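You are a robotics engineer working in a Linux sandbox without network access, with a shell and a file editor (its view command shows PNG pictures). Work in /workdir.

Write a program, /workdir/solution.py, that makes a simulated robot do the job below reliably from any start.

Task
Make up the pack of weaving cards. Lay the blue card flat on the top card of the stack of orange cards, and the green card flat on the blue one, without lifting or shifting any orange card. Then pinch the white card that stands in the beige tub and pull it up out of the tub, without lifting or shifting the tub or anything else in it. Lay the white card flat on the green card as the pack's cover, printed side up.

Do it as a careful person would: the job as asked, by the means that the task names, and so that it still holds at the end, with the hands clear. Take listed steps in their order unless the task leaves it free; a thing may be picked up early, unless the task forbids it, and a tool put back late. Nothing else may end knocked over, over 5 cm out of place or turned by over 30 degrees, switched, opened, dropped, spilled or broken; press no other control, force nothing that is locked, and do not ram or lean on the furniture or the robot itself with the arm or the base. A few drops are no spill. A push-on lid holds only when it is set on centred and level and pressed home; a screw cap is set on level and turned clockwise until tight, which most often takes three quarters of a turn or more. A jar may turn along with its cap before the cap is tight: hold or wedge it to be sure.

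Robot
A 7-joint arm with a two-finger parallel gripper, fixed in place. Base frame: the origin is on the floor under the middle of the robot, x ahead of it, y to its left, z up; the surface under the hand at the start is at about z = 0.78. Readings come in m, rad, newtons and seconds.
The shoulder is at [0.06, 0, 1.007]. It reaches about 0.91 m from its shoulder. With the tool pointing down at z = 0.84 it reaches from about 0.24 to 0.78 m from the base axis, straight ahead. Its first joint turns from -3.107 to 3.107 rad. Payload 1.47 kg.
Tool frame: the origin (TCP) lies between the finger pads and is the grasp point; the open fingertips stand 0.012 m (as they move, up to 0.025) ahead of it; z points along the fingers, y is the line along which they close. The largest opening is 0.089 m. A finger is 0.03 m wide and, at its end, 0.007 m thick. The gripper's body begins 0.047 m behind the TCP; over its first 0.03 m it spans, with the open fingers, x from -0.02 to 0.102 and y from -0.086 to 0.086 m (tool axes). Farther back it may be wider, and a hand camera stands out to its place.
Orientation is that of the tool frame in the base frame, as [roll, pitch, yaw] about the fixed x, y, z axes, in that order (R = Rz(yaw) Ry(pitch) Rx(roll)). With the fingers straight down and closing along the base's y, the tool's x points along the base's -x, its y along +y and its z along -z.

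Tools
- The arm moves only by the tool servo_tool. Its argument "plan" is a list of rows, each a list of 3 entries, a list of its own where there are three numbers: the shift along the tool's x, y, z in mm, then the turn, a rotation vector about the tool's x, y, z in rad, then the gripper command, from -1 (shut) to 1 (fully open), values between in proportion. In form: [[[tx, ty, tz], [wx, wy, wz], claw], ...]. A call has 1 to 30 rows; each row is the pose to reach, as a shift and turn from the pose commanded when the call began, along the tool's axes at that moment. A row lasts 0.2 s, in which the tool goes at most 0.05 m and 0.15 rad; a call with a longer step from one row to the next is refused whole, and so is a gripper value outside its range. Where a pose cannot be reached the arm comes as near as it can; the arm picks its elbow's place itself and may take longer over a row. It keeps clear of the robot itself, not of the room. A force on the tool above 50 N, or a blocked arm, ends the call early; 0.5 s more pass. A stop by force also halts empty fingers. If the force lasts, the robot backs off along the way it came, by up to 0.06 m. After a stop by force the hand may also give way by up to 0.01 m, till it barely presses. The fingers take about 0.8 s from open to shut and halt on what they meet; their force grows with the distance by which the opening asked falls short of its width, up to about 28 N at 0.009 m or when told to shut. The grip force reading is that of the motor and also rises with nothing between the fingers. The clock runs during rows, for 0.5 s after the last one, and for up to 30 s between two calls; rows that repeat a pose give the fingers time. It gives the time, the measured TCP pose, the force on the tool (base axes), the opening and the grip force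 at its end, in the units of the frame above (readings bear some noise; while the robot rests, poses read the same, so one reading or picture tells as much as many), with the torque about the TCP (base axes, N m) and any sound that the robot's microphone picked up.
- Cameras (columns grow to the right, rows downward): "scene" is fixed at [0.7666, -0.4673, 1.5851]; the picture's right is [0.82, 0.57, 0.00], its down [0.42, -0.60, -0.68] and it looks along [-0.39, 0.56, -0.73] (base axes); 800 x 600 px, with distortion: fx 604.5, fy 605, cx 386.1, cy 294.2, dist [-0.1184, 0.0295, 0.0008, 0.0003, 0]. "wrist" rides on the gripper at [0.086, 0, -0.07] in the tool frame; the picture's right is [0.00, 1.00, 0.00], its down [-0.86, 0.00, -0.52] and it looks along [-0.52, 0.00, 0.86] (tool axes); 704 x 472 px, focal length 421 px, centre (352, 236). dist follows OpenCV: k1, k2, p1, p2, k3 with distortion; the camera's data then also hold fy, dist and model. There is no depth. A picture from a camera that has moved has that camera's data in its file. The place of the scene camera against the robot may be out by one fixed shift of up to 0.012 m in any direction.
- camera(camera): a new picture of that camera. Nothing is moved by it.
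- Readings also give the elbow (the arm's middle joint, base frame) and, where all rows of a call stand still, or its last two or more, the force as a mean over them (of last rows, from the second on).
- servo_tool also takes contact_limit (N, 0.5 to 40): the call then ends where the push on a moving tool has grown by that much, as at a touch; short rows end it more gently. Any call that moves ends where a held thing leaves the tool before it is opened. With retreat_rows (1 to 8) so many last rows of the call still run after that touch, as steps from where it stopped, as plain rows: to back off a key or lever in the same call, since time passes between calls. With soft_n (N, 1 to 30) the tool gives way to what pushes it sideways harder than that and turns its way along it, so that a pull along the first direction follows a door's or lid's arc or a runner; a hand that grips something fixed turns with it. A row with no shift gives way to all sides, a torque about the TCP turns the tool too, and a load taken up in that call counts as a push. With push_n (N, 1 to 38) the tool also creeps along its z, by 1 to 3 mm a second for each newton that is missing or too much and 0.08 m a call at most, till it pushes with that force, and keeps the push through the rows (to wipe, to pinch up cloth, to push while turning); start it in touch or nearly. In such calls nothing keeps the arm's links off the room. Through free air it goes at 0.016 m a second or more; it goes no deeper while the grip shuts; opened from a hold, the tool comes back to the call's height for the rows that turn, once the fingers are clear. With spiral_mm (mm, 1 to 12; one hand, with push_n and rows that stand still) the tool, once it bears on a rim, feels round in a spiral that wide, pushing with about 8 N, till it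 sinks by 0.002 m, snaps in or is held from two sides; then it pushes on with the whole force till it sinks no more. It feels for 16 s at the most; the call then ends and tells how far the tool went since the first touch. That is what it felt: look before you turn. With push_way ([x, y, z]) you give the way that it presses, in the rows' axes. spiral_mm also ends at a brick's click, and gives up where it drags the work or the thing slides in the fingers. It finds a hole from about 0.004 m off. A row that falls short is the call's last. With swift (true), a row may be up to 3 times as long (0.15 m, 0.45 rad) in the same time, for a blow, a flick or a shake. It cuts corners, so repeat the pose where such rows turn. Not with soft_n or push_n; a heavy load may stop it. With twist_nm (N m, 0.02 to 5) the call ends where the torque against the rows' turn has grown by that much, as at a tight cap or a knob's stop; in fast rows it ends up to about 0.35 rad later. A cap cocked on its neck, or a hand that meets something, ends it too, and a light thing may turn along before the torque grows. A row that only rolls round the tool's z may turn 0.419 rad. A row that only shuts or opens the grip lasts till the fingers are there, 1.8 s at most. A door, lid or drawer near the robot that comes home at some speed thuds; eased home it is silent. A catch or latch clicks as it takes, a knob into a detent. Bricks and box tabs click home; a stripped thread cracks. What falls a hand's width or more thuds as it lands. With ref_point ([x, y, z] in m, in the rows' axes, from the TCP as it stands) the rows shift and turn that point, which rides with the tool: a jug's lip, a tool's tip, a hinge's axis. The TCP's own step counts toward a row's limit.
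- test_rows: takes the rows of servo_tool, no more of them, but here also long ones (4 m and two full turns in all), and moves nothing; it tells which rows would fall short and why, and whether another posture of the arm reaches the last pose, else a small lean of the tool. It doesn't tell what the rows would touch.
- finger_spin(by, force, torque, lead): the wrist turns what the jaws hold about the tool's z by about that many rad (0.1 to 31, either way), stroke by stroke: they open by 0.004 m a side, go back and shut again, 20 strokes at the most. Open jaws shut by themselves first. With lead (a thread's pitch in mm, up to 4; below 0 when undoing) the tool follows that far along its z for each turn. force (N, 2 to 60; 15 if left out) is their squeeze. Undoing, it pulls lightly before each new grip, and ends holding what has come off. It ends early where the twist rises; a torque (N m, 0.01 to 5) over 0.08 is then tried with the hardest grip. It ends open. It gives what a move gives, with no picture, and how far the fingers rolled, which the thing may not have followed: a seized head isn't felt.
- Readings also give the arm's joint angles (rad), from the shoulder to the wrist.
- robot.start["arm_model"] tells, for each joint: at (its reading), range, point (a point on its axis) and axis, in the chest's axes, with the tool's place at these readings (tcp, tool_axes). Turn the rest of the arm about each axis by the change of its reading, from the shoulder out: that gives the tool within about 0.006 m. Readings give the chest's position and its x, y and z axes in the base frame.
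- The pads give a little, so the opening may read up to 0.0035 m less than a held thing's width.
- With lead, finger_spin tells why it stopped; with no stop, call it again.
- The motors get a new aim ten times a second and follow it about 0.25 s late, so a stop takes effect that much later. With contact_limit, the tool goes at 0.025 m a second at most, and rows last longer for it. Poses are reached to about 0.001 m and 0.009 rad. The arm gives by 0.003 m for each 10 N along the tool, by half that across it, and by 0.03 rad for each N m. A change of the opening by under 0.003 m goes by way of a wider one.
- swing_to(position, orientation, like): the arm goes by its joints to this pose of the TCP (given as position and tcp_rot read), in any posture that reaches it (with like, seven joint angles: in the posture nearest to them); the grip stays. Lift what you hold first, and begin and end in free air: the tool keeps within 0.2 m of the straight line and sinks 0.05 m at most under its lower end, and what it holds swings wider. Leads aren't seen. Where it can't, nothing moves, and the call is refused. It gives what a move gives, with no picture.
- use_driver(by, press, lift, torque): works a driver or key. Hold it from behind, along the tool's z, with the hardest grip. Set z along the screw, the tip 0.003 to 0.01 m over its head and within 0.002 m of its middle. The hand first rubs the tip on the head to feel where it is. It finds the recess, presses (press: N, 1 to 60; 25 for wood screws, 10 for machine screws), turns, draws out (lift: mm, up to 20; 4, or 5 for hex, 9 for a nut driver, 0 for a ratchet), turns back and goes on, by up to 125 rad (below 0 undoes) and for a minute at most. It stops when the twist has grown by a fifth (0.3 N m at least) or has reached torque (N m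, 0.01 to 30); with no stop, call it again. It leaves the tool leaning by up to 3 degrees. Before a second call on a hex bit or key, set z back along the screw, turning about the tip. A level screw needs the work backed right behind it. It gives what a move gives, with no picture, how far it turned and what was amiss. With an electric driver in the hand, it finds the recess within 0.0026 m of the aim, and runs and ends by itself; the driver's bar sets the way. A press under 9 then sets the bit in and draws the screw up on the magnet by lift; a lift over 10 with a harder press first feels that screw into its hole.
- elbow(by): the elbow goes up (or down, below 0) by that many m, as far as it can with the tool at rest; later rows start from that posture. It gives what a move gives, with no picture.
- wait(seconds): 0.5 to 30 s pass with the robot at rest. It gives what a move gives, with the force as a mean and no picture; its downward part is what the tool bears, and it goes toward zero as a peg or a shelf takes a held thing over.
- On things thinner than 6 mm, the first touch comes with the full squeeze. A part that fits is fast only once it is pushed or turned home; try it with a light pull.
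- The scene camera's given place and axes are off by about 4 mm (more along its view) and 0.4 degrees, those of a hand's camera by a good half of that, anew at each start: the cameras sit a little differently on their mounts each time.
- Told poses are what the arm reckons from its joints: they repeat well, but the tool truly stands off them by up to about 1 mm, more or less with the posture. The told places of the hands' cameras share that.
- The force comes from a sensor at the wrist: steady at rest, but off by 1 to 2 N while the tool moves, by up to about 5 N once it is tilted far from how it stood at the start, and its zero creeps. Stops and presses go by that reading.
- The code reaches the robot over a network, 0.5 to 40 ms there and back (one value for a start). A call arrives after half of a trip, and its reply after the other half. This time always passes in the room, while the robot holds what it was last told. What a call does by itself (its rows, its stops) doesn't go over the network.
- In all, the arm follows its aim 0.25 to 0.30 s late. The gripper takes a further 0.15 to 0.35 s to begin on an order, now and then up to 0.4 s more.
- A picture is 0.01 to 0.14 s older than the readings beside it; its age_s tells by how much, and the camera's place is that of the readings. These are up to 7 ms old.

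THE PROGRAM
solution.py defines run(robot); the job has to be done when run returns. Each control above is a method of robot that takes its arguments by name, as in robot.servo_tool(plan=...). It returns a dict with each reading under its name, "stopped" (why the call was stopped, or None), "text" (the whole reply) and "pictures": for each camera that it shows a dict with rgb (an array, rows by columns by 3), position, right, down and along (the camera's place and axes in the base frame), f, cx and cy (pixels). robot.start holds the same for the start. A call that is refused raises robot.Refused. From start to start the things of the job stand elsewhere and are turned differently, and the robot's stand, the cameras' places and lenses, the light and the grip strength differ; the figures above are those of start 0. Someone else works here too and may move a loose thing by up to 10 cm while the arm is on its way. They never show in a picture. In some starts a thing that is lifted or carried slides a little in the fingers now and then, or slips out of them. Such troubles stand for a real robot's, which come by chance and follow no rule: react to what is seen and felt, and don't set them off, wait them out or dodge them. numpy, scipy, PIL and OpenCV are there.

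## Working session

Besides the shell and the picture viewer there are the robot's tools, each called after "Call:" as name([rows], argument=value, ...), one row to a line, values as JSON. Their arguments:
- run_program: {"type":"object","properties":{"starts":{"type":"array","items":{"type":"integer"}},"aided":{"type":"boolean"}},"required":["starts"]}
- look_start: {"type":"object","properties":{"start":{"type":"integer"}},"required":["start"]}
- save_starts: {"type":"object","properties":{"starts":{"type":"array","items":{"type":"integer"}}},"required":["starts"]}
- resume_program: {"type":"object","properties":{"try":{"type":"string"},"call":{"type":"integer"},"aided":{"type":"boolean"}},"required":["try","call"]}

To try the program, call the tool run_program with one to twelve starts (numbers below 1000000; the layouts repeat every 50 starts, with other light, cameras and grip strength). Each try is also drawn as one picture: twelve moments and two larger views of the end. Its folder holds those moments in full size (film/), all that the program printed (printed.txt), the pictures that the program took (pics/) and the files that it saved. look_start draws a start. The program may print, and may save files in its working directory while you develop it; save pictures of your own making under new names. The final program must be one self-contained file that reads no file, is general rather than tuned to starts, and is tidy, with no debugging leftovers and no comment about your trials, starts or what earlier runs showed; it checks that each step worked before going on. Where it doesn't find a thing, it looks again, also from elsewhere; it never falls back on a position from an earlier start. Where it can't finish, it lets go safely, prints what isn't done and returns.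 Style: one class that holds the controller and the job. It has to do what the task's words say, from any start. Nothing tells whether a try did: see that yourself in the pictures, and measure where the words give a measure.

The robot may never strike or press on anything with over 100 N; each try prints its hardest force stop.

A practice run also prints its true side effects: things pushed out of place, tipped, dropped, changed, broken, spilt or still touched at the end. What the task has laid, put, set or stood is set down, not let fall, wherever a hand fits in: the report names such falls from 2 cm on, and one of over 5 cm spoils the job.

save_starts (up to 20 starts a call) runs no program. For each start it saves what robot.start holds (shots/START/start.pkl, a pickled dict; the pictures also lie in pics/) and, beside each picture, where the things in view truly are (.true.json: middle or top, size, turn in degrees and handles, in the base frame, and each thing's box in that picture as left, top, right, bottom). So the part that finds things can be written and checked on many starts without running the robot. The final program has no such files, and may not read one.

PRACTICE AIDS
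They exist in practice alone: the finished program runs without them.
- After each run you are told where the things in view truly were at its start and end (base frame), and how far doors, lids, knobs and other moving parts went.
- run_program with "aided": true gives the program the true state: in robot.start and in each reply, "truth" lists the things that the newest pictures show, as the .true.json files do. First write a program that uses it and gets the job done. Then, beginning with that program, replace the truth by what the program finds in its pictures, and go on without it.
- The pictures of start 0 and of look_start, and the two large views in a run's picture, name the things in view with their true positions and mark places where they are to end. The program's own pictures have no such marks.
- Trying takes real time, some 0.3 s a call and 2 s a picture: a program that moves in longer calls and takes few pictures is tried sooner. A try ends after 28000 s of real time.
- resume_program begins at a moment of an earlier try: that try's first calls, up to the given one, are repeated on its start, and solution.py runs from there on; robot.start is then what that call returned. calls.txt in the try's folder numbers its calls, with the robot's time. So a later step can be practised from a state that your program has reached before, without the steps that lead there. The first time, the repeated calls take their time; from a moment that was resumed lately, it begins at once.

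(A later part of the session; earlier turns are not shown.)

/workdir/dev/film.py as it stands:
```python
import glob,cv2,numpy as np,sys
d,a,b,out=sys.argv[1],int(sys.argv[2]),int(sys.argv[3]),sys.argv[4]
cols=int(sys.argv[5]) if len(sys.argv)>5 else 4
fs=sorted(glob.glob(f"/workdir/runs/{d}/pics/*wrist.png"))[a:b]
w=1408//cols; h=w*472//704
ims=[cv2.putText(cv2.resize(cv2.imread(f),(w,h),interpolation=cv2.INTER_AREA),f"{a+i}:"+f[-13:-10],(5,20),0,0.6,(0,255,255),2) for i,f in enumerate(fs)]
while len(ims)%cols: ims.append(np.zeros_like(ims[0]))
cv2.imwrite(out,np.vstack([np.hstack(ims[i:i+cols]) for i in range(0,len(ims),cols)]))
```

Call:
run_program(starts=[40,41,42,43,44,45,46,47,48,49])

```text
start 40: the program ran to its end; ended at 362 s after 294 calls; force stops 0; side effects: chart was pushed out of place; stock card doesn't lie flat; picture: runs/069_start40/film.png
truly, at the start (base frame, m): blue card blank middle [0.413, 0.349, 0.78], turned -19.0 degrees; weaving card middle [0.749, 0.321, 0.789], turned -83.0 degrees; green card blank middle [0.559, 0.286, 0.781], turned -88.0 degrees; pasteboard stock card middle [0.381, 0.014, 0.845], turned 39.0 degrees; waste tub middle [0.402, 0.031, 0.828], turned -51.0 degrees; brass bead bangle middle [0.402, 0.031, 0.787], turned -51.0 degrees; blue bead jar lid middle [0.35, -0.41, 0.837], turned -90.0 degrees; bead dish middle [0.5, -0.37, 0.796], turned -90.0 degrees; blue bead jar middle [0.35, -0.41, 0.81], turned -90.0 degrees
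truly, at the end (base frame, m): blue card blank middle [0.748, 0.321, 0.79], turned 7.0 degrees; weaving card middle [0.749, 0.321, 0.789], turned -83.0 degrees; green card blank middle [0.36, 0.345, 0.78], turned -79.0 degrees; pasteboard stock card middle [0.381, 0.014, 0.845], turned 39.0 degrees; waste tub middle [0.402, 0.031, 0.828], turned -51.0 degrees; blue bead jar lid middle [0.35, -0.41, 0.837], turned -90.0 degrees; bead dish middle [0.5, -0.37, 0.796], turned -90.0 degrees; red bead jar lid middle [0.37, -0.53, 0.837], turned -90.0 degrees; blue bead jar middle [0.35, -0.41, 0.81], turned -90.0 degrees; bead scale tare button middle [0.654, -0.275, 0.799], slid to -0.0 (shut 0.0, open 0.002); resin pendant mould middle [0.64, -0.41, 0.785], turned -82.0 degrees; red bead jar middle [0.37, -0.53, 0.81], turned -90.0 degrees; rose bead packet middle [0.54, -0.55, 0.785], turned -95.0 degrees; teal bead packet middle [0.64, -0.55, 0.785], turned -86.0 degrees; teaspoon middle [0.4, -0.62, 0.787], turned 0.0 degrees; bead scale middle [0.74, -0.22, 0.789], turned -90.0 degrees
truly, parts that move: bead scale tare button slides from 0 (shut) to 2 (open) mm: -0 at the start, -0 to -0 on the way, -0 at the end; bead box lid turns from 0 (shut) to 170 (open) degrees: -0 at the start, -0 to -0 on the way, -0 at the end
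The green card: it is nowhere to be seen.
The green card: it is nowhere to be seen.
The green card: it is nowhere to be seen.
The green card: it is nowhere to be seen.
The green card: it is nowhere to be seen.
The green card: it is nowhere to be seen.
Stopped: the green card could not be laid.
Not done: the pack lacks the green, the white card.

start 41: the program ran to its end; ended at 207 s after 150 calls; force stops 0; side effects: none; picture: runs/069_start41/film.png
truly, at the start (base frame, m): blue card blank middle [0.472, 0.157, 0.78], turned 153.0 degrees; weaving card middle [0.749, 0.271, 0.789], turned -83.0 degrees; green card blank middle [0.31, 0.26, 0.78], turned -63.0 degrees; pasteboard stock card middle [0.473, -0.057, 0.845], turned -139.0 degrees; waste tub middle [0.453, -0.074, 0.828], turned 131.0 degrees; threading chart middle [0.633, 0.32, 0.78], its own corners [[0.577, 0.41, 0.78], [0.571, 0.234, 0.78], [0.689, 0.23, 0.78], [0.695, 0.406, 0.78]], 100% lying open; bead box lid middle [0.671, 0.123, 0.805], turned to -0.0 degrees (shut 0.0, open 170.0); red bead box middle [0.671, 0.12, 0.792], turned -91.0 degrees; lace bobbin bag middle [0.679, 0.467, 0.789], turned -90.0 degrees; weaving card middle [0.749, 0.271, 0.789], turned -83.0 degrees; weaving card middle [0.749, 0.272, 0.788], turned -83.0 degrees
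truly, at the end (base frame, m): pasteboard stock card middle [0.749, 0.27, 0.792], turned 6.0 degrees; threading chart middle [0.633, 0.32, 0.78], its own corners [[0.577, 0.41, 0.78], [0.571, 0.234, 0.78], [0.689, 0.23, 0.78], [0.695, 0.406, 0.78]], 100% lying open; bead box lid middle [0.671, 0.123, 0.805], turned to -0.0 degrees (shut 0.0, open 170.0); clear seed bead bag middle [0.782, 0.182, 0.783], turned -90.0 degrees; drop spindle middle [0.77, 0.479, 0.796], turned -13.0 degrees; old shell piece bag middle [0.786, 0.373, 0.786], turned -90.0 degrees; red bead box middle [0.671, 0.12, 0.792], turned -91.0 degrees; green bead bag middle [0.855, 0.279, 0.786], turned -90.0 degrees; amber bead bag middle [0.858, 0.226, 0.786], turned -90.0 degrees; gold bugle bead bag middle [0.78, 0.116, 0.783], turned -90.0 degrees; lace bobbin bag middle [0.679, 0.467, 0.789], turned -90.0 degrees; shell disc bag middle [0.871, 0.144, 0.784], turned -90.0 degrees; bag of spare bags middle [0.859, 0.409, 0.782], turned -90.0 degrees; dark seed bead bag middle [0.89, 0.374, 0.783], turned -90.0 degrees; old card packet middle [0.794, 0.466, 0.782], turned -90.0 degrees; black bead bag middle [0.78, 0.065, 0.786], turned -90.0 degrees
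truly, parts that move: bead box lid turns from 0 (shut) to 170 (open) degrees: -0 at the start, -0 to -0 on the way, -0 at the end; bead scale tare button slides from 0 (shut) to 2 (open) mm: -0 at the start, -0 to -0 on the way, -0 at the end
The pack is made up: blue, green and the white cover.

start 42: the program ran to its end; ended at 200 s after 143 calls; force stops 0; side effects: none; picture: runs/069_start42/film.png
truly, at the start (base frame, m): blue card blank middle [0.447, 0.176, 0.78], turned 145.0 degrees; weaving card middle [0.699, 0.271, 0.789], turned -83.0 degrees; green card blank middle [0.313, 0.428, 0.78], turned -152.0 degrees; pasteboard stock card middle [0.436, -0.098, 0.845], turned 23.0 degrees; waste tub middle [0.461, -0.088, 0.828], turned -67.0 degrees; brass bead bangle middle [0.461, -0.088, 0.787], turned -67.0 degrees; bead box lid middle [0.621, 0.123, 0.805], turned to -0.0 degrees (shut 0.0, open 170.0); red bead box middle [0.621, 0.12, 0.792], turned -91.0 degrees; threading chart middle [0.583, 0.32, 0.78], its own corners [[0.527, 0.41, 0.78], [0.521, 0.234, 0.78], [0.639, 0.23, 0.78], [0.645, 0.406, 0.78]], 100% lying open; black bead bag middle [0.73, 0.065, 0.786], turned -90.0 degrees; gold bugle bead bag middle [0.73, 0.116, 0.783], turned -90.0 degrees; clear seed bead bag middle [0.732, 0.182, 0.783], turned -90.0 degrees; weaving card middle [0.699, 0.272, 0.788], turned -83.0 degrees; weaving card middle [0.7, 0.27, 0.785], turned -84.0 degrees; weaving card middle [0.701, 0.27, 0.784], turned -83.0 degrees; weaving card middle [0.703, 0.269, 0.781], turned -77.0 degrees
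truly, at the end (base frame, m): pasteboard stock card middle [0.698, 0.271, 0.792], turned 7.0 degrees; waste tub middle [0.461, -0.088, 0.828], turned -67.0 degrees; threading chart middle [0.583, 0.32, 0.78], its own corners [[0.527, 0.41, 0.78], [0.521, 0.234, 0.78], [0.639, 0.23, 0.78], [0.645, 0.406, 0.78]], 100% lying open; bead box lid middle [0.621, 0.123, 0.805], turned to -0.0 degrees (shut 0.0, open 170.0); clear seed bead bag middle [0.732, 0.182, 0.783], turned -90.0 degrees; drop spindle middle [0.72, 0.479, 0.796], turned -13.0 degrees; old shell piece bag middle [0.736, 0.373, 0.786], turned -90.0 degrees; red bead box middle [0.621, 0.12, 0.792], turned -91.0 degrees; green bead bag middle [0.805, 0.279, 0.786], turned -90.0 degrees; amber bead bag middle [0.808, 0.226, 0.786], turned -90.0 degrees; gold bugle bead bag middle [0.73, 0.116, 0.783], turned -90.0 degrees; lace bobbin bag middle [0.629, 0.467, 0.789], turned -90.0 degrees; shell disc bag middle [0.821, 0.144, 0.784], turned -90.0 degrees; bag of spare bags middle [0.809, 0.409, 0.782], turned -90.0 degrees; dark seed bead bag middle [0.84, 0.374, 0.783], turned -90.0 degrees; old card packet middle [0.744, 0.466, 0.782], turned -90.0 degrees
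truly, parts that move: bead box lid turns from 0 (shut) to 170 (open) degrees: -0 at the start, -0 to -0 on the way, -0 at the end; bead scale tare button slides from 0 (shut) to 2 (open) mm: -0 at the start, -0 to -0 on the way, -0 at the end
The pack is made up: blue, green and the white cover.

start 43: the program ran to its end; ended at 186 s after 134 calls; force stops 0; side effects: none; picture: runs/069_start43/film.png
truly, at the start (base frame, m): blue card blank middle [0.372, 0.253, 0.78], turned 67.0 degrees; weaving card middle [0.799, 0.271, 0.789], turned -83.0 degrees; green card blank middle [0.467, 0.224, 0.78], turned -6.0 degrees; pasteboard stock card middle [0.595, -0.009, 0.845], turned -163.0 degrees; waste tub middle [0.57, -0.017, 0.828], turned 107.0 degrees
truly, at the end (base frame, m): pasteboard stock card middle [0.798, 0.271, 0.792], turned 7.0 degrees; waste tub middle [0.571, -0.017, 0.828], turned 108.0 degrees; threading chart middle [0.683, 0.32, 0.78], its own corners [[0.627, 0.41, 0.78], [0.621, 0.234, 0.78], [0.739, 0.23, 0.78], [0.745, 0.406, 0.78]], 100% lying open; bead box lid middle [0.721, 0.123, 0.805], turned to -0.0 degrees (shut 0.0, open 170.0); clear seed bead bag middle [0.832, 0.182, 0.783], turned -90.0 degrees; drop spindle middle [0.82, 0.479, 0.796], turned -13.0 degrees; red bead box middle [0.721, 0.12, 0.792], turned -91.0 degrees; old shell piece bag middle [0.836, 0.373, 0.786], turned -90.0 degrees; green bead bag middle [0.905, 0.279, 0.786], turned -90.0 degrees; amber bead bag middle [0.908, 0.226, 0.786], turned -90.0 degrees; gold bugle bead bag middle [0.83, 0.116, 0.783], turned -90.0 degrees; lace bobbin bag middle [0.729, 0.467, 0.789], turned -90.0 degrees; shell disc bag middle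 [0.921, 0.144, 0.784], turned -90.0 degrees; bag of spare bags middle [0.909, 0.409, 0.782], turned -90.0 degrees; dark seed bead bag middle [0.94, 0.374, 0.783], turned -90.0 degrees; old card packet middle [0.844, 0.466, 0.782], turned -90.0 degrees
truly, parts that move: bead box lid turns from 0 (shut) to 170 (open) degrees: -0 at the start, -0 to -0 on the way, -0 at the end; bead scale tare button slides from 0 (shut) to 2 (open) mm: -0 at the start, -0 to -0 on the way, -0 at the end
The pack is made up: blue, green and the white cover.

start 44: the program ran to its end; ended at 202 s after 143 calls; force stops 0; side effects: none; picture: runs/069_start44/film.png
truly, at the start (base frame, m): blue card blank middle [0.457, 0.504, 0.78], turned 27.0 degrees; weaving card middle [0.699, 0.271, 0.789], turned -83.0 degrees; green card blank middle [0.318, 0.353, 0.78], turned 84.0 degrees; pasteboard stock card middle [0.493, -0.188, 0.845], turned 124.0 degrees; waste tub middle [0.478, -0.166, 0.828], turned 34.0 degrees; brass bead bangle middle [0.478, -0.166, 0.787], turned 34.0 degrees; bead box lid middle [0.621, 0.123, 0.805], turned to -0.0 degrees (shut 0.0, open 170.0); red bead box middle [0.621, 0.12, 0.792], turned -91.0 degrees; measuring jug middle [0.76, -0.128, 0.852], turned 180.0 degrees; black bead bag middle [0.73, 0.065, 0.786], turned -90.0 degrees
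truly, at the end (base frame, m): pasteboard stock card middle [0.699, 0.271, 0.792], turned 6.0 degrees; waste tub middle [0.478, -0.166, 0.828], turned 34.0 degrees; threading chart middle [0.583, 0.32, 0.78], its own corners [[0.527, 0.41, 0.78], [0.521, 0.234, 0.78], [0.639, 0.23, 0.78], [0.645, 0.406, 0.78]], 100% lying open; bead box lid middle [0.621, 0.123, 0.805], turned to -0.0 degrees (shut 0.0, open 170.0); clear seed bead bag middle [0.732, 0.182, 0.783], turned -90.0 degrees; red bead box middle [0.621, 0.12, 0.792], turned -91.0 degrees; drop spindle middle [0.72, 0.479, 0.796], turned -13.0 degrees; old shell piece bag middle [0.736, 0.373, 0.786], turned -90.0 degrees; green bead bag middle [0.805, 0.279, 0.786], turned -90.0 degrees; amber bead bag middle [0.808, 0.226, 0.786], turned -90.0 degrees; gold bugle bead bag middle [0.73, 0.116, 0.783], turned -90.0 degrees; lace bobbin bag middle [0.629, 0.467, 0.789], turned -90.0 degrees; shell disc bag middle [0.821, 0.144, 0.784], turned -90.0 degrees; bag of spare bags middle [0.809, 0.409, 0.782], turned -90.0 degrees; dark seed bead bag middle [0.84, 0.374, 0.783], turned -90.0 degrees; old card packet middle [0.744, 0.466, 0.782], turned -90.0 degrees
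truly, parts that move: bead box lid turns from 0 (shut) to 170 (open) degrees: -0 at the start, -0 to -0 on the way, -0 at the end; bead scale tare button slides from 0 (shut) to 2 (open) mm: -0 at the start, -0 to -0 on the way, -0 at the end
The pack is made up: blue, green and the white cover.

start 45: the program ran to its end; ended at 208 s after 149 calls; force stops 0; side effects: none; picture: runs/069_start45/film.png
truly, at the start (base frame, m): blue card blank middle [0.343, 0.589, 0.78], turned 91.0 degrees; weaving card middle [0.749, 0.321, 0.789], turned -83.0 degrees; green card blank middle [0.558, 0.251, 0.78], turned 161.0 degrees; pasteboard stock card middle [0.507, -0.163, 0.845], turned 111.0 degrees; waste tub middle [0.498, -0.138, 0.828], turned 21.0 degrees; bead box lid middle [0.671, 0.173, 0.805], turned to -0.0 degrees (shut 0.0, open 170.0); threading chart middle [0.633, 0.37, 0.78], its own corners [[0.577, 0.46, 0.78], [0.571, 0.284, 0.78], [0.689, 0.28, 0.78], [0.695, 0.456, 0.78]], 100% lying open; red bead box middle [0.671, 0.17, 0.792], turned -91.0 degrees; weaving card middle [0.749, 0.321, 0.789], turned -83.0 degrees; weaving card middle [0.749, 0.322, 0.788], turned -83.0 degrees; weaving card middle [0.75, 0.321, 0.787], turned -84.0 degrees; weaving card middle [0.751, 0.32, 0.784], turned -83.0 degrees; weaving card middle [0.752, 0.32, 0.783], turned -80.0 degrees; weaving card middle [0.753, 0.319, 0.781], turned -77.0 degrees; weaving card middle [0.753, 0.319, 0.78], turned -73.0 degrees
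truly, at the end (base frame, m): pasteboard stock card middle [0.749, 0.321, 0.792], turned 6.0 degrees; waste tub middle [0.498, -0.138, 0.828], turned 21.0 degrees; threading chart middle [0.633, 0.37, 0.78], its own corners [[0.577, 0.46, 0.78], [0.571, 0.284, 0.78], [0.689, 0.28, 0.78], [0.695, 0.456, 0.78]], 100% lying open; bead box lid middle [0.671, 0.173, 0.805], turned to -0.0 degrees (shut 0.0, open 170.0); clear seed bead bag middle [0.782, 0.232, 0.783], turned -90.0 degrees; drop spindle middle [0.77, 0.529, 0.796], turned -13.0 degrees; old shell piece bag middle [0.786, 0.423, 0.786], turned -90.0 degrees; red bead box middle [0.671, 0.17, 0.792], turned -91.0 degrees; green bead bag middle [0.855, 0.329, 0.786], turned -90.0 degrees; amber bead bag middle [0.858, 0.276, 0.786], turned -90.0 degrees; gold bugle bead bag middle [0.78, 0.166, 0.783], turned -90.0 degrees; lace bobbin bag middle [0.679, 0.517, 0.789], turned -90.0 degrees; shell disc bag middle [0.871, 0.194, 0.784], turned -90.0 degrees; bag of spare bags middle [0.859, 0.459, 0.782], turned -90.0 degrees; dark seed bead bag middle [0.89, 0.424, 0.783], turned -90.0 degrees; old card packet middle [0.794, 0.516, 0.782], turned -90.0 degrees
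truly, parts that move: bead box lid turns from 0 (shut) to 170 (open) degrees: -0 at the start, -0 to -0 on the way, -0 at the end; bead scale tare button slides from 0 (shut) to 2 (open) mm: -0 at the start, -0 to -0 on the way, -0 at the end
The pack is made up: blue, green and the white cover.

start 46: the program ran to its end; ended at 191 s after 142 calls; force stops 0; side effects: none; picture: runs/069_start46/film.png
truly, at the start (base frame, m): blue card blank middle [0.404, 0.554, 0.78], turned -33.0 degrees; weaving card middle [0.749, 0.271, 0.789], turned -83.0 degrees; green card blank middle [0.511, 0.366, 0.78], turned 22.0 degrees; pasteboard stock card middle [0.327, -0.084, 0.845], turned 62.0 degrees; waste tub middle [0.34, -0.06, 0.828], turned -28.0 degrees; brass bead bangle middle [0.34, -0.06, 0.787], turned -28.0 degrees; bead box lid middle [0.671, 0.123, 0.805], turned to -0.0 degrees (shut 0.0, open 170.0); red bead box middle [0.671, 0.12, 0.792], turned -91.0 degrees; threading chart middle [0.633, 0.32, 0.78], its own corners [[0.577, 0.41, 0.78], [0.571, 0.234, 0.78], [0.689, 0.23, 0.78], [0.695, 0.406, 0.78]], 100% lying open
truly, at the end (base frame, m): pasteboard stock card middle [0.748, 0.271, 0.792], turned 7.0 degrees; waste tub middle [0.34, -0.06, 0.828], turned -28.0 degrees; threading chart middle [0.633, 0.32, 0.78], its own corners [[0.577, 0.41, 0.78], [0.571, 0.234, 0.78], [0.689, 0.23, 0.78], [0.695, 0.406, 0.78]], 100% lying open; bead box lid middle [0.671, 0.123, 0.805], turned to -0.0 degrees (shut 0.0, open 170.0); clear seed bead bag middle [0.782, 0.182, 0.783], turned -90.0 degrees; red bead box middle [0.671, 0.12, 0.792], turned -91.0 degrees; drop spindle middle [0.77, 0.479, 0.796], turned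 -13.0 degrees; old shell piece bag middle [0.786, 0.373, 0.786], turned -90.0 degrees; green bead bag middle [0.855, 0.279, 0.786], turned -90.0 degrees; amber bead bag middle [0.858, 0.226, 0.786], turned -90.0 degrees; gold bugle bead bag middle [0.78, 0.116, 0.783], turned -90.0 degrees; lace bobbin bag middle [0.679, 0.467, 0.789], turned -90.0 degrees; shell disc bag middle [0.871, 0.144, 0.784], turned -90.0 degrees; bag of spare bags middle [0.859, 0.409, 0.782], turned -90.0 degrees; dark seed bead bag middle [0.89, 0.374, 0.783], turned -90.0 degrees; black bead bag middle [0.78, 0.065, 0.786], turned -90.0 degrees
truly, parts that move: bead box lid turns from 0 (shut) to 170 (open) degrees: -0 at the start, -0 to -0 on the way, -0 at the end
The pack is made up: blue, green and the white cover.

start 47: the program ran to its end; ended at 234 s after 171 calls; force stops 0; side effects: none; picture: runs/069_start47/film.png
truly, at the start (base frame, m): blue card blank middle [0.369, 0.352, 0.78], turned -149.0 degrees; weaving card middle [0.749, 0.271, 0.789], turned -83.0 degrees; green card blank middle [0.398, 0.176, 0.78], turned 67.0 degrees; pasteboard stock card middle [0.48, 0.009, 0.845], turned 10.0 degrees; waste tub middle [0.506, 0.014, 0.828], turned -80.0 degrees; brass bead bangle middle [0.506, 0.014, 0.787], turned -80.0 degrees; bead box lid middle [0.671, 0.123, 0.805], turned to -0.0 degrees (shut 0.0, open 170.0); red bead box middle [0.671, 0.12, 0.792], turned -91.0 degrees; threading chart middle [0.633, 0.32, 0.78], its own corners [[0.577, 0.41, 0.78], [0.571, 0.234, 0.78], [0.689, 0.23, 0.78], [0.695, 0.406, 0.78]], 100% lying open
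truly, at the end (base frame, m): pasteboard stock card middle [0.748, 0.271, 0.792], turned 7.0 degrees; waste tub middle [0.506, 0.014, 0.828], turned -80.0 degrees; threading chart middle [0.633, 0.32, 0.78], its own corners [[0.577, 0.41, 0.78], [0.571, 0.234, 0.78], [0.689, 0.23, 0.78], [0.695, 0.406, 0.78]], 100% lying open; bead box lid middle [0.671, 0.123, 0.805], turned to -0.0 degrees (shut 0.0, open 170.0); clear seed bead bag middle [0.782, 0.182, 0.783], turned -90.0 degrees; red bead box middle [0.671, 0.12, 0.792], turned -91.0 degrees; drop spindle middle [0.77, 0.479, 0.796], turned -13.0 degrees; old shell piece bag middle [0.786, 0.373, 0.786], turned -90.0 degrees; green bead bag middle [0.855, 0.279, 0.786], turned -90.0 degrees; amber bead bag middle [0.858, 0.226, 0.786], turned -90.0 degrees; gold bugle bead bag middle [0.78, 0.116, 0.783], turned -90.0 degrees; lace bobbin bag middle [0.679, 0.467, 0.789], turned -90.0 degrees; shell disc bag middle [0.871, 0.144, 0.784], turned -90.0 degrees; bag of spare bags middle [0.859, 0.409, 0.782], turned -90.0 degrees; dark seed bead bag middle [0.89, 0.374, 0.783], turned -90.0 degrees; old card packet middle [0.794, 0.466, 0.782], turned -90.0 degrees
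truly, parts that move: bead box lid turns from 0 (shut) to 170 (open) degrees: -0 at the start, -0 to -0 on the way, -0 at the end; bead scale tare button slides from 0 (shut) to 2 (open) mm: -0 at the start, -0 to -0 on the way, -0 at the end
The blue card: the fingers have missed it.
The pack is made up: blue, green and the white cover.

start 48: the program ran to its end; ended at 196 s after 143 calls; force stops 0; side effects: none; picture: runs/069_start48/film.png
truly, at the start (base frame, m): blue card blank middle [0.395, 0.353, 0.78], turned -108.0 degrees; weaving card middle [0.749, 0.271, 0.789], turned -83.0 degrees; green card blank middle [0.337, 0.155, 0.78], turned -4.0 degrees; pasteboard stock card middle [0.575, -0.07, 0.845], turned -173.0 degrees; waste tub middle [0.549, -0.073, 0.828], turned 97.0 degrees; bead box lid middle [0.671, 0.123, 0.805], turned to -0.0 degrees (shut 0.0, open 170.0); red bead box middle [0.671, 0.12, 0.792], turned -91.0 degrees; brass bead bangle middle [0.549, -0.073, 0.787], turned 97.0 degrees; threading chart middle [0.633, 0.32, 0.78], its own corners [[0.577, 0.41, 0.78], [0.571, 0.234, 0.78], [0.689, 0.23, 0.78], [0.695, 0.406, 0.78]], 100% lying open; weaving card middle [0.749, 0.271, 0.789], turned -83.0 degrees; weaving card middle [0.749, 0.272, 0.788], turned -83.0 degrees; weaving card middle [0.75, 0.271, 0.787], turned -84.0 degrees; weaving card middle [0.75, 0.271, 0.786], turned -83.0 degrees; weaving card middle [0.75, 0.27, 0.785], turned -84.0 degrees; weaving card middle [0.751, 0.27, 0.784], turned -83.0 degrees; weaving card middle [0.752, 0.27, 0.783], turned -80.0 degrees
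truly, at the end (base frame, m): pasteboard stock card middle [0.749, 0.27, 0.792], turned 7.0 degrees; waste tub middle [0.549, -0.073, 0.828], turned 97.0 degrees; threading chart middle [0.633, 0.32, 0.78], its own corners [[0.577, 0.41, 0.78], [0.571, 0.234, 0.78], [0.689, 0.23, 0.78], [0.695, 0.406, 0.78]], 100% lying open; bead box lid middle [0.671, 0.123, 0.805], turned to -0.0 degrees (shut 0.0, open 170.0); clear seed bead bag middle [0.782, 0.182, 0.783], turned -90.0 degrees; drop spindle middle [0.77, 0.479, 0.796], turned -13.0 degrees; old shell piece bag middle [0.786, 0.373, 0.786], turned -90.0 degrees; red bead box middle [0.671, 0.12, 0.792], turned -91.0 degrees; green bead bag middle [0.855, 0.279, 0.786], turned -90.0 degrees; amber bead bag middle [0.858, 0.226, 0.786], turned -90.0 degrees; gold bugle bead bag middle [0.78, 0.116, 0.783], turned -90.0 degrees; lace bobbin bag middle [0.679, 0.467, 0.789], turned -90.0 degrees; shell disc bag middle [0.871, 0.144, 0.784], turned -90.0 degrees; bag of spare bags middle [0.859, 0.409, 0.782], turned -90.0 degrees; dark seed bead bag middle [0.89, 0.374, 0.783], turned -90.0 degrees; old card packet middle [0.794, 0.466, 0.782], turned -90.0 degrees
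truly, parts that move: bead box lid turns from 0 (shut) to 170 (open) degrees: -0 at the start, -0 to -0 on the way, -0 at the end; bead scale tare button slides from 0 (shut) to 2 (open) mm: -0 at the start, -0 to -0 on the way, -0 at the end
The pack is made up: blue, green and the white cover.

start 49: the program ran to its end; ended at 239 s after 168 calls; force stops 0; side effects: none; picture: runs/069_start49/film.png
truly, at the start (base frame, m): blue card blank middle [0.318, 0.518, 0.78], turned -45.0 degrees; weaving card middle [0.699, 0.271, 0.789], turned -83.0 degrees; green card blank middle [0.285, 0.086, 0.78], turned 175.0 degrees; pasteboard stock card middle [0.343, -0.018, 0.845], turned -95.0 degrees; waste tub middle [0.341, -0.044, 0.828], turned 175.0 degrees; brass bead bangle middle [0.341, -0.044, 0.787], turned 175.0 degrees; bead box lid middle [0.621, 0.123, 0.805], turned to -0.0 degrees (shut 0.0, open 170.0); red bead box middle [0.621, 0.12, 0.792], turned -91.0 degrees; threading chart middle [0.583, 0.32, 0.78], its own corners [[0.527, 0.41, 0.78], [0.521, 0.234, 0.78], [0.639, 0.23, 0.78], [0.645, 0.406, 0.78]], 100% lying open
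truly, at the end (base frame, m): pasteboard stock card middle [0.699, 0.27, 0.792], turned 6.0 degrees; waste tub middle [0.341, -0.044, 0.828], turned 175.0 degrees; weaving card middle [0.703, 0.269, 0.781], turned -77.0 degrees; weaving card middle [0.703, 0.269, 0.78], turned -73.0 degrees; threading chart middle [0.583, 0.32, 0.78], its own corners [[0.527, 0.41, 0.78], [0.521, 0.234, 0.78], [0.639, 0.23, 0.78], [0.645, 0.406, 0.78]], 100% lying open; bead box lid middle [0.621, 0.123, 0.805], turned to -0.0 degrees (shut 0.0, open 170.0); clear seed bead bag middle [0.732, 0.182, 0.783], turned -90.0 degrees; drop spindle middle [0.72, 0.479, 0.796], turned -13.0 degrees; red bead box middle [0.621, 0.12, 0.792], turned -91.0 degrees; old shell piece bag middle [0.736, 0.373, 0.786], turned -90.0 degrees; green bead bag middle [0.805, 0.279, 0.786], turned -90.0 degrees; amber bead bag middle [0.808, 0.226, 0.786], turned -90.0 degrees; gold bugle bead bag middle [0.73, 0.116, 0.783], turned -90.0 degrees; lace bobbin bag middle [0.629, 0.467, 0.789], turned -90.0 degrees; shell disc bag middle [0.821, 0.144, 0.784], turned -90.0 degrees; bag of spare bags middle [0.809, 0.409, 0.782], turned -90.0 degrees
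truly, parts that move: bead box lid turns from 0 (shut) to 170 (open) degrees: -0 at the start, -0 to -0 on the way, -0 at the end; bead scale tare button slides from 0 (shut) to 2 (open) mm: -0 at the start, -0 to -0 on the way, -0 at the end
The pack is made up: blue, green and the white cover.
```

View /workdir/runs/069_start40/film.png

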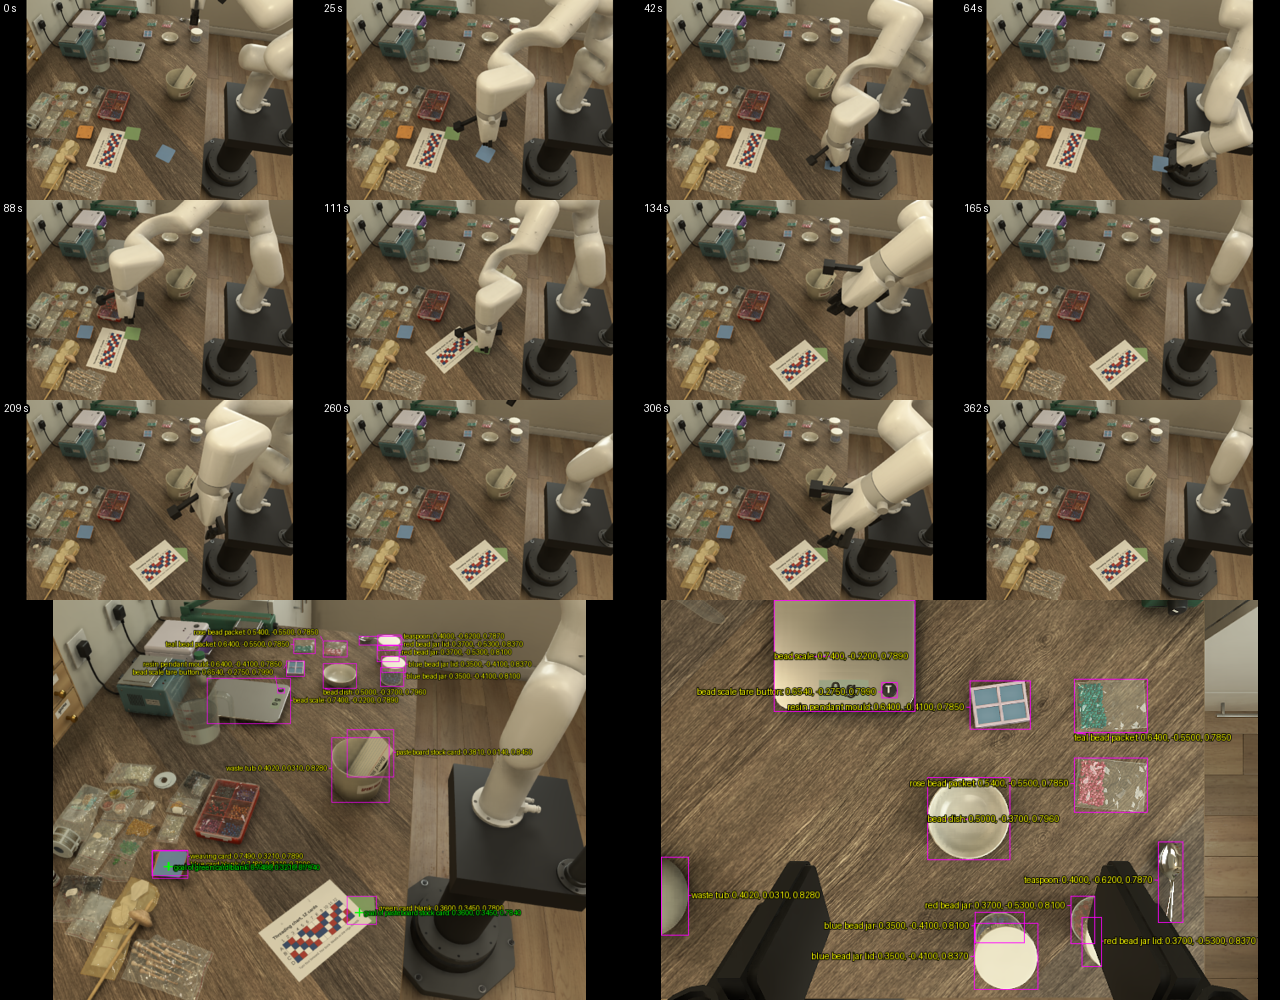

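```bash
cd /workdir && ls runs/069_start40/pics | grep wrist.png | tr '\n' ' '; python3 dev/film.py 069_start40 14 38 /tmp/f40.png 4
```

```text
000_wrist.png 003_wrist.png 007_wrist.png 011_wrist.png 014_wrist.png 018_wrist.png 023_wrist.png 028_wrist.png 033_wrist.png 038_wrist.png 043_wrist.png 048_wrist.png 052_wrist.png 059_wrist.png 066_wrist.png 069_wrist.png 071_wrist.png 078_wrist.png 082_wrist.png 087_wrist.png 092_wrist.png 097_wrist.png 102_wrist.png 107_wrist.png 112_wrist.png 115_wrist.png 116_wrist.png 120_wrist.png 123_wrist.png 127_wrist.png 130_wrist.png 134_wrist.png 137_wrist.png 141_wrist.png 144_wrist.png 147_wrist.png 152_wrist.png 156_wrist.png 159_wrist.png 162_wrist.png 166_wrist.png 169_wrist.png 172_wrist.png 176_wrist.png 179_wrist.png 182_wrist.png 187_wrist.png 190_wrist.png 191_wrist.png 194_wrist.png 198_wrist.png 201_wrist.png 204_wrist.png 207_wrist.png 211_wrist.png 214_wrist.png 217_wrist.png 220_wrist.png 225_wrist.png 228_wrist.png 229_wrist.png 232_wrist.png 236_wrist.png 239_wrist.png 242_wrist.png 245_wrist.png 248_wrist.png 252_wrist.png 255_wrist.png 258_wrist.png 262_wrist.png 266_wrist.png 267_wrist.png 270_wrist.png 273_wrist.png 276_wrist.png 280_wrist.png 283_wrist.png 286_wrist.png 289_wrist.png 292_wrist.png 296_wrist.png 300_wrist.png 303_wrist.png 304_wrist.png 307_wrist.png 310_wrist.png 314_wrist.png 317_wrist.png 320_wrist.png 323_wrist.png 326_wrist.png 329_wrist.png 333_wrist.png # notes
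```

View /tmp/f40.png

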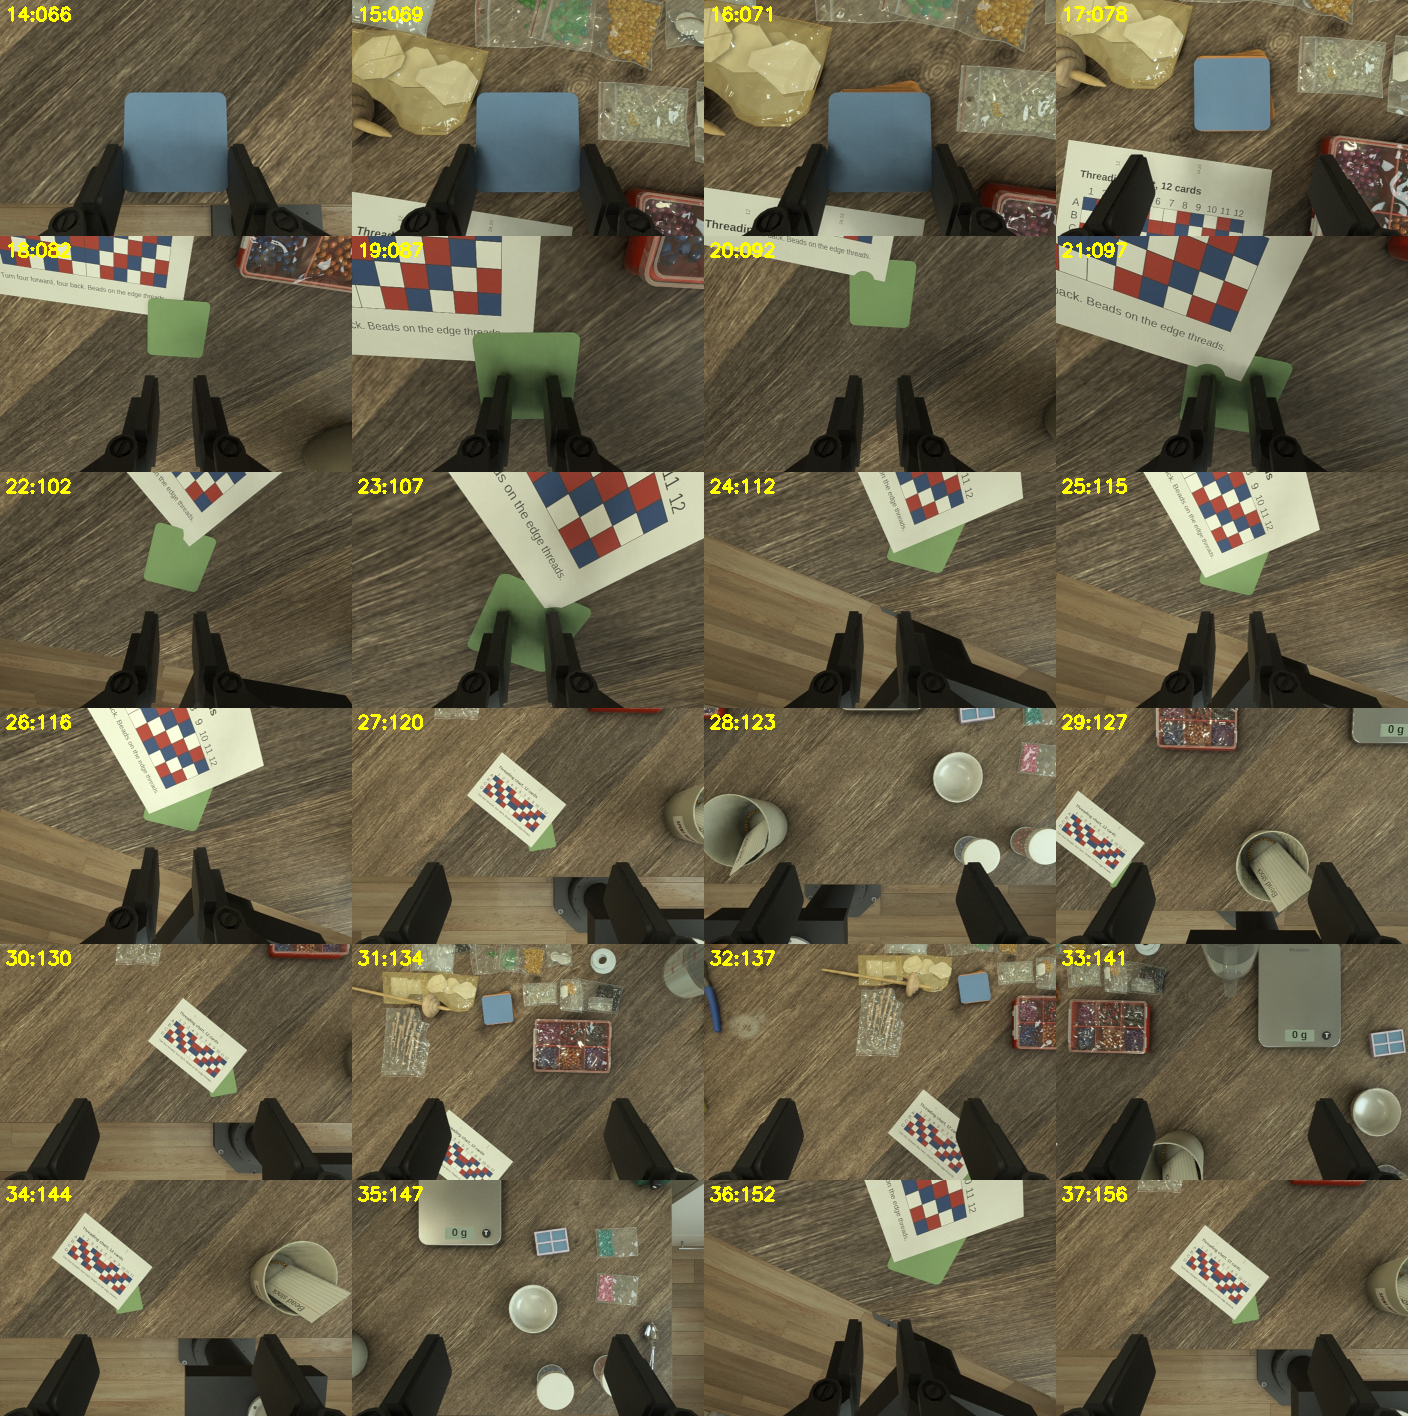

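```bash
cd /workdir; ls shots | tr '\n' ' '; ls dev; n=$(ls runs/069_start43/pics | grep -c wrist.png); python3 dev/film.py 069_start43 $((n-10)) $((n-2)) /tmp/f43.png 4; python3 dev/film.py 069_start47 8 24 /tmp/f47.png 4
```

```text
0 1 10 11 12 13 14 15 16 17 18 19 2 20 21 22 23 24 25 26 27 28 29 3 30 31 32 33 34 35 36 37 38 39 4 5 6 7 8 9 NOTES.md
__pycache__
a.png
build.sh
chart.py
clean_052.py
clean_058.py
clean_066.py
dat.py
data
exp1.py
exp2.py
exp3.py
exp4.py
exp5.py
exp6.py
exp7.py
exp8.py
exp9.py
film.py
final.sh
h.py
head.py
job.py
job_018.py
job_021.py
job_024.py
job_027.py
job_037.py
job_056.py
job_058.py
kin.py
lint.py
m0.png
m1.png
m121.png
m134.png
m138.png
m171.png
m2.png
mkexp10.py
mont.py
stats.py
sum.py
t_a1.py
t_a2.py
t_a3.py
t_a4.py
t_a5.py
t_c.py
t_cal.py
t_ch.py
t_chart.py
t_cov.py
t_cov2.py
t_d.py
t_e.py
t_e2.py
t_f2.py
t_fing.py
t_h.py
t_hh.py
t_hv.py
t_hw.py
t_l.py
t_m.py
t_mv.py
t_n.py
t_op.py
t_ov.py
t_pw.py
t_q.py
t_r.py
t_sz.py
t_tub.py
t_v.py
t_w.py
t_wp.py
t_z.py
table.py
tints.pkl
trace.py
vis.py
vis_021.py
vis_024.py
vis_027.py
vis_037.py
vis_056.py
vis_058.py
w0.png
```

View /tmp/f43.png

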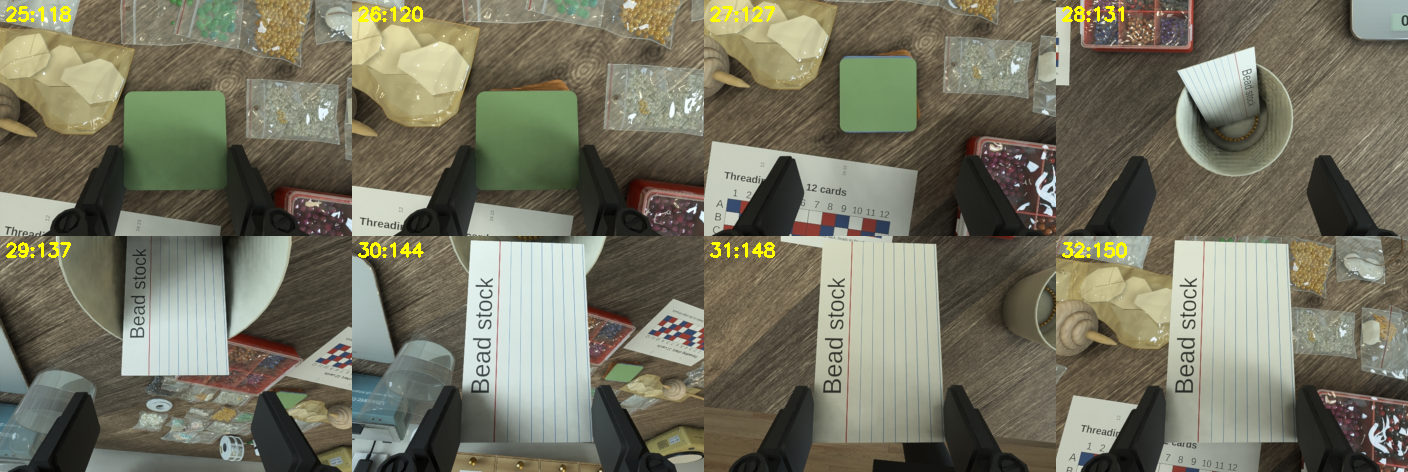

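View /tmp/f47.png

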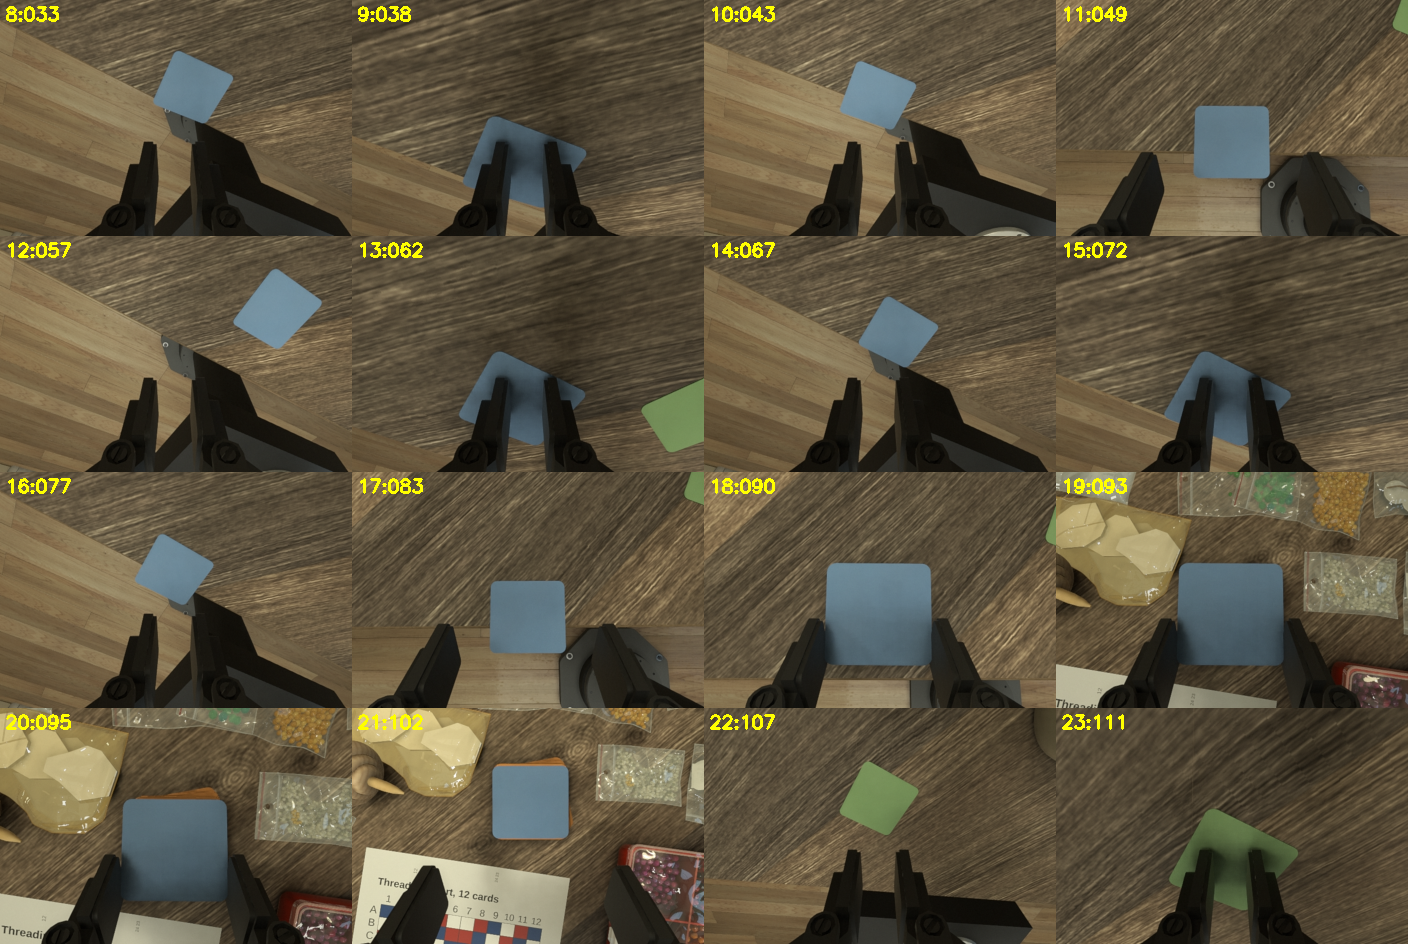

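Call:
save_starts(starts=[40,41,42,43,44,45,46,47,48,49])

```text
shots/40: start.pkl, pics/000_scene.true.json, pics/000_wrist.true.json
shots/41: start.pkl, pics/000_scene.true.json, pics/000_wrist.true.json
shots/42: start.pkl, pics/000_scene.true.json, pics/000_wrist.true.json
shots/43: start.pkl, pics/000_scene.true.json, pics/000_wrist.true.json
shots/44: start.pkl, pics/000_scene.true.json, pics/000_wrist.true.json
shots/45: start.pkl, pics/000_scene.true.json, pics/000_wrist.true.json
shots/46: start.pkl, pics/000_scene.true.json, pics/000_wrist.true.json
shots/47: start.pkl, pics/000_scene.true.json, pics/000_wrist.true.json
shots/48: start.pkl, pics/000_scene.true.json, pics/000_wrist.true.json
shots/49: start.pkl, pics/000_scene.true.json, pics/000_wrist.true.json
```

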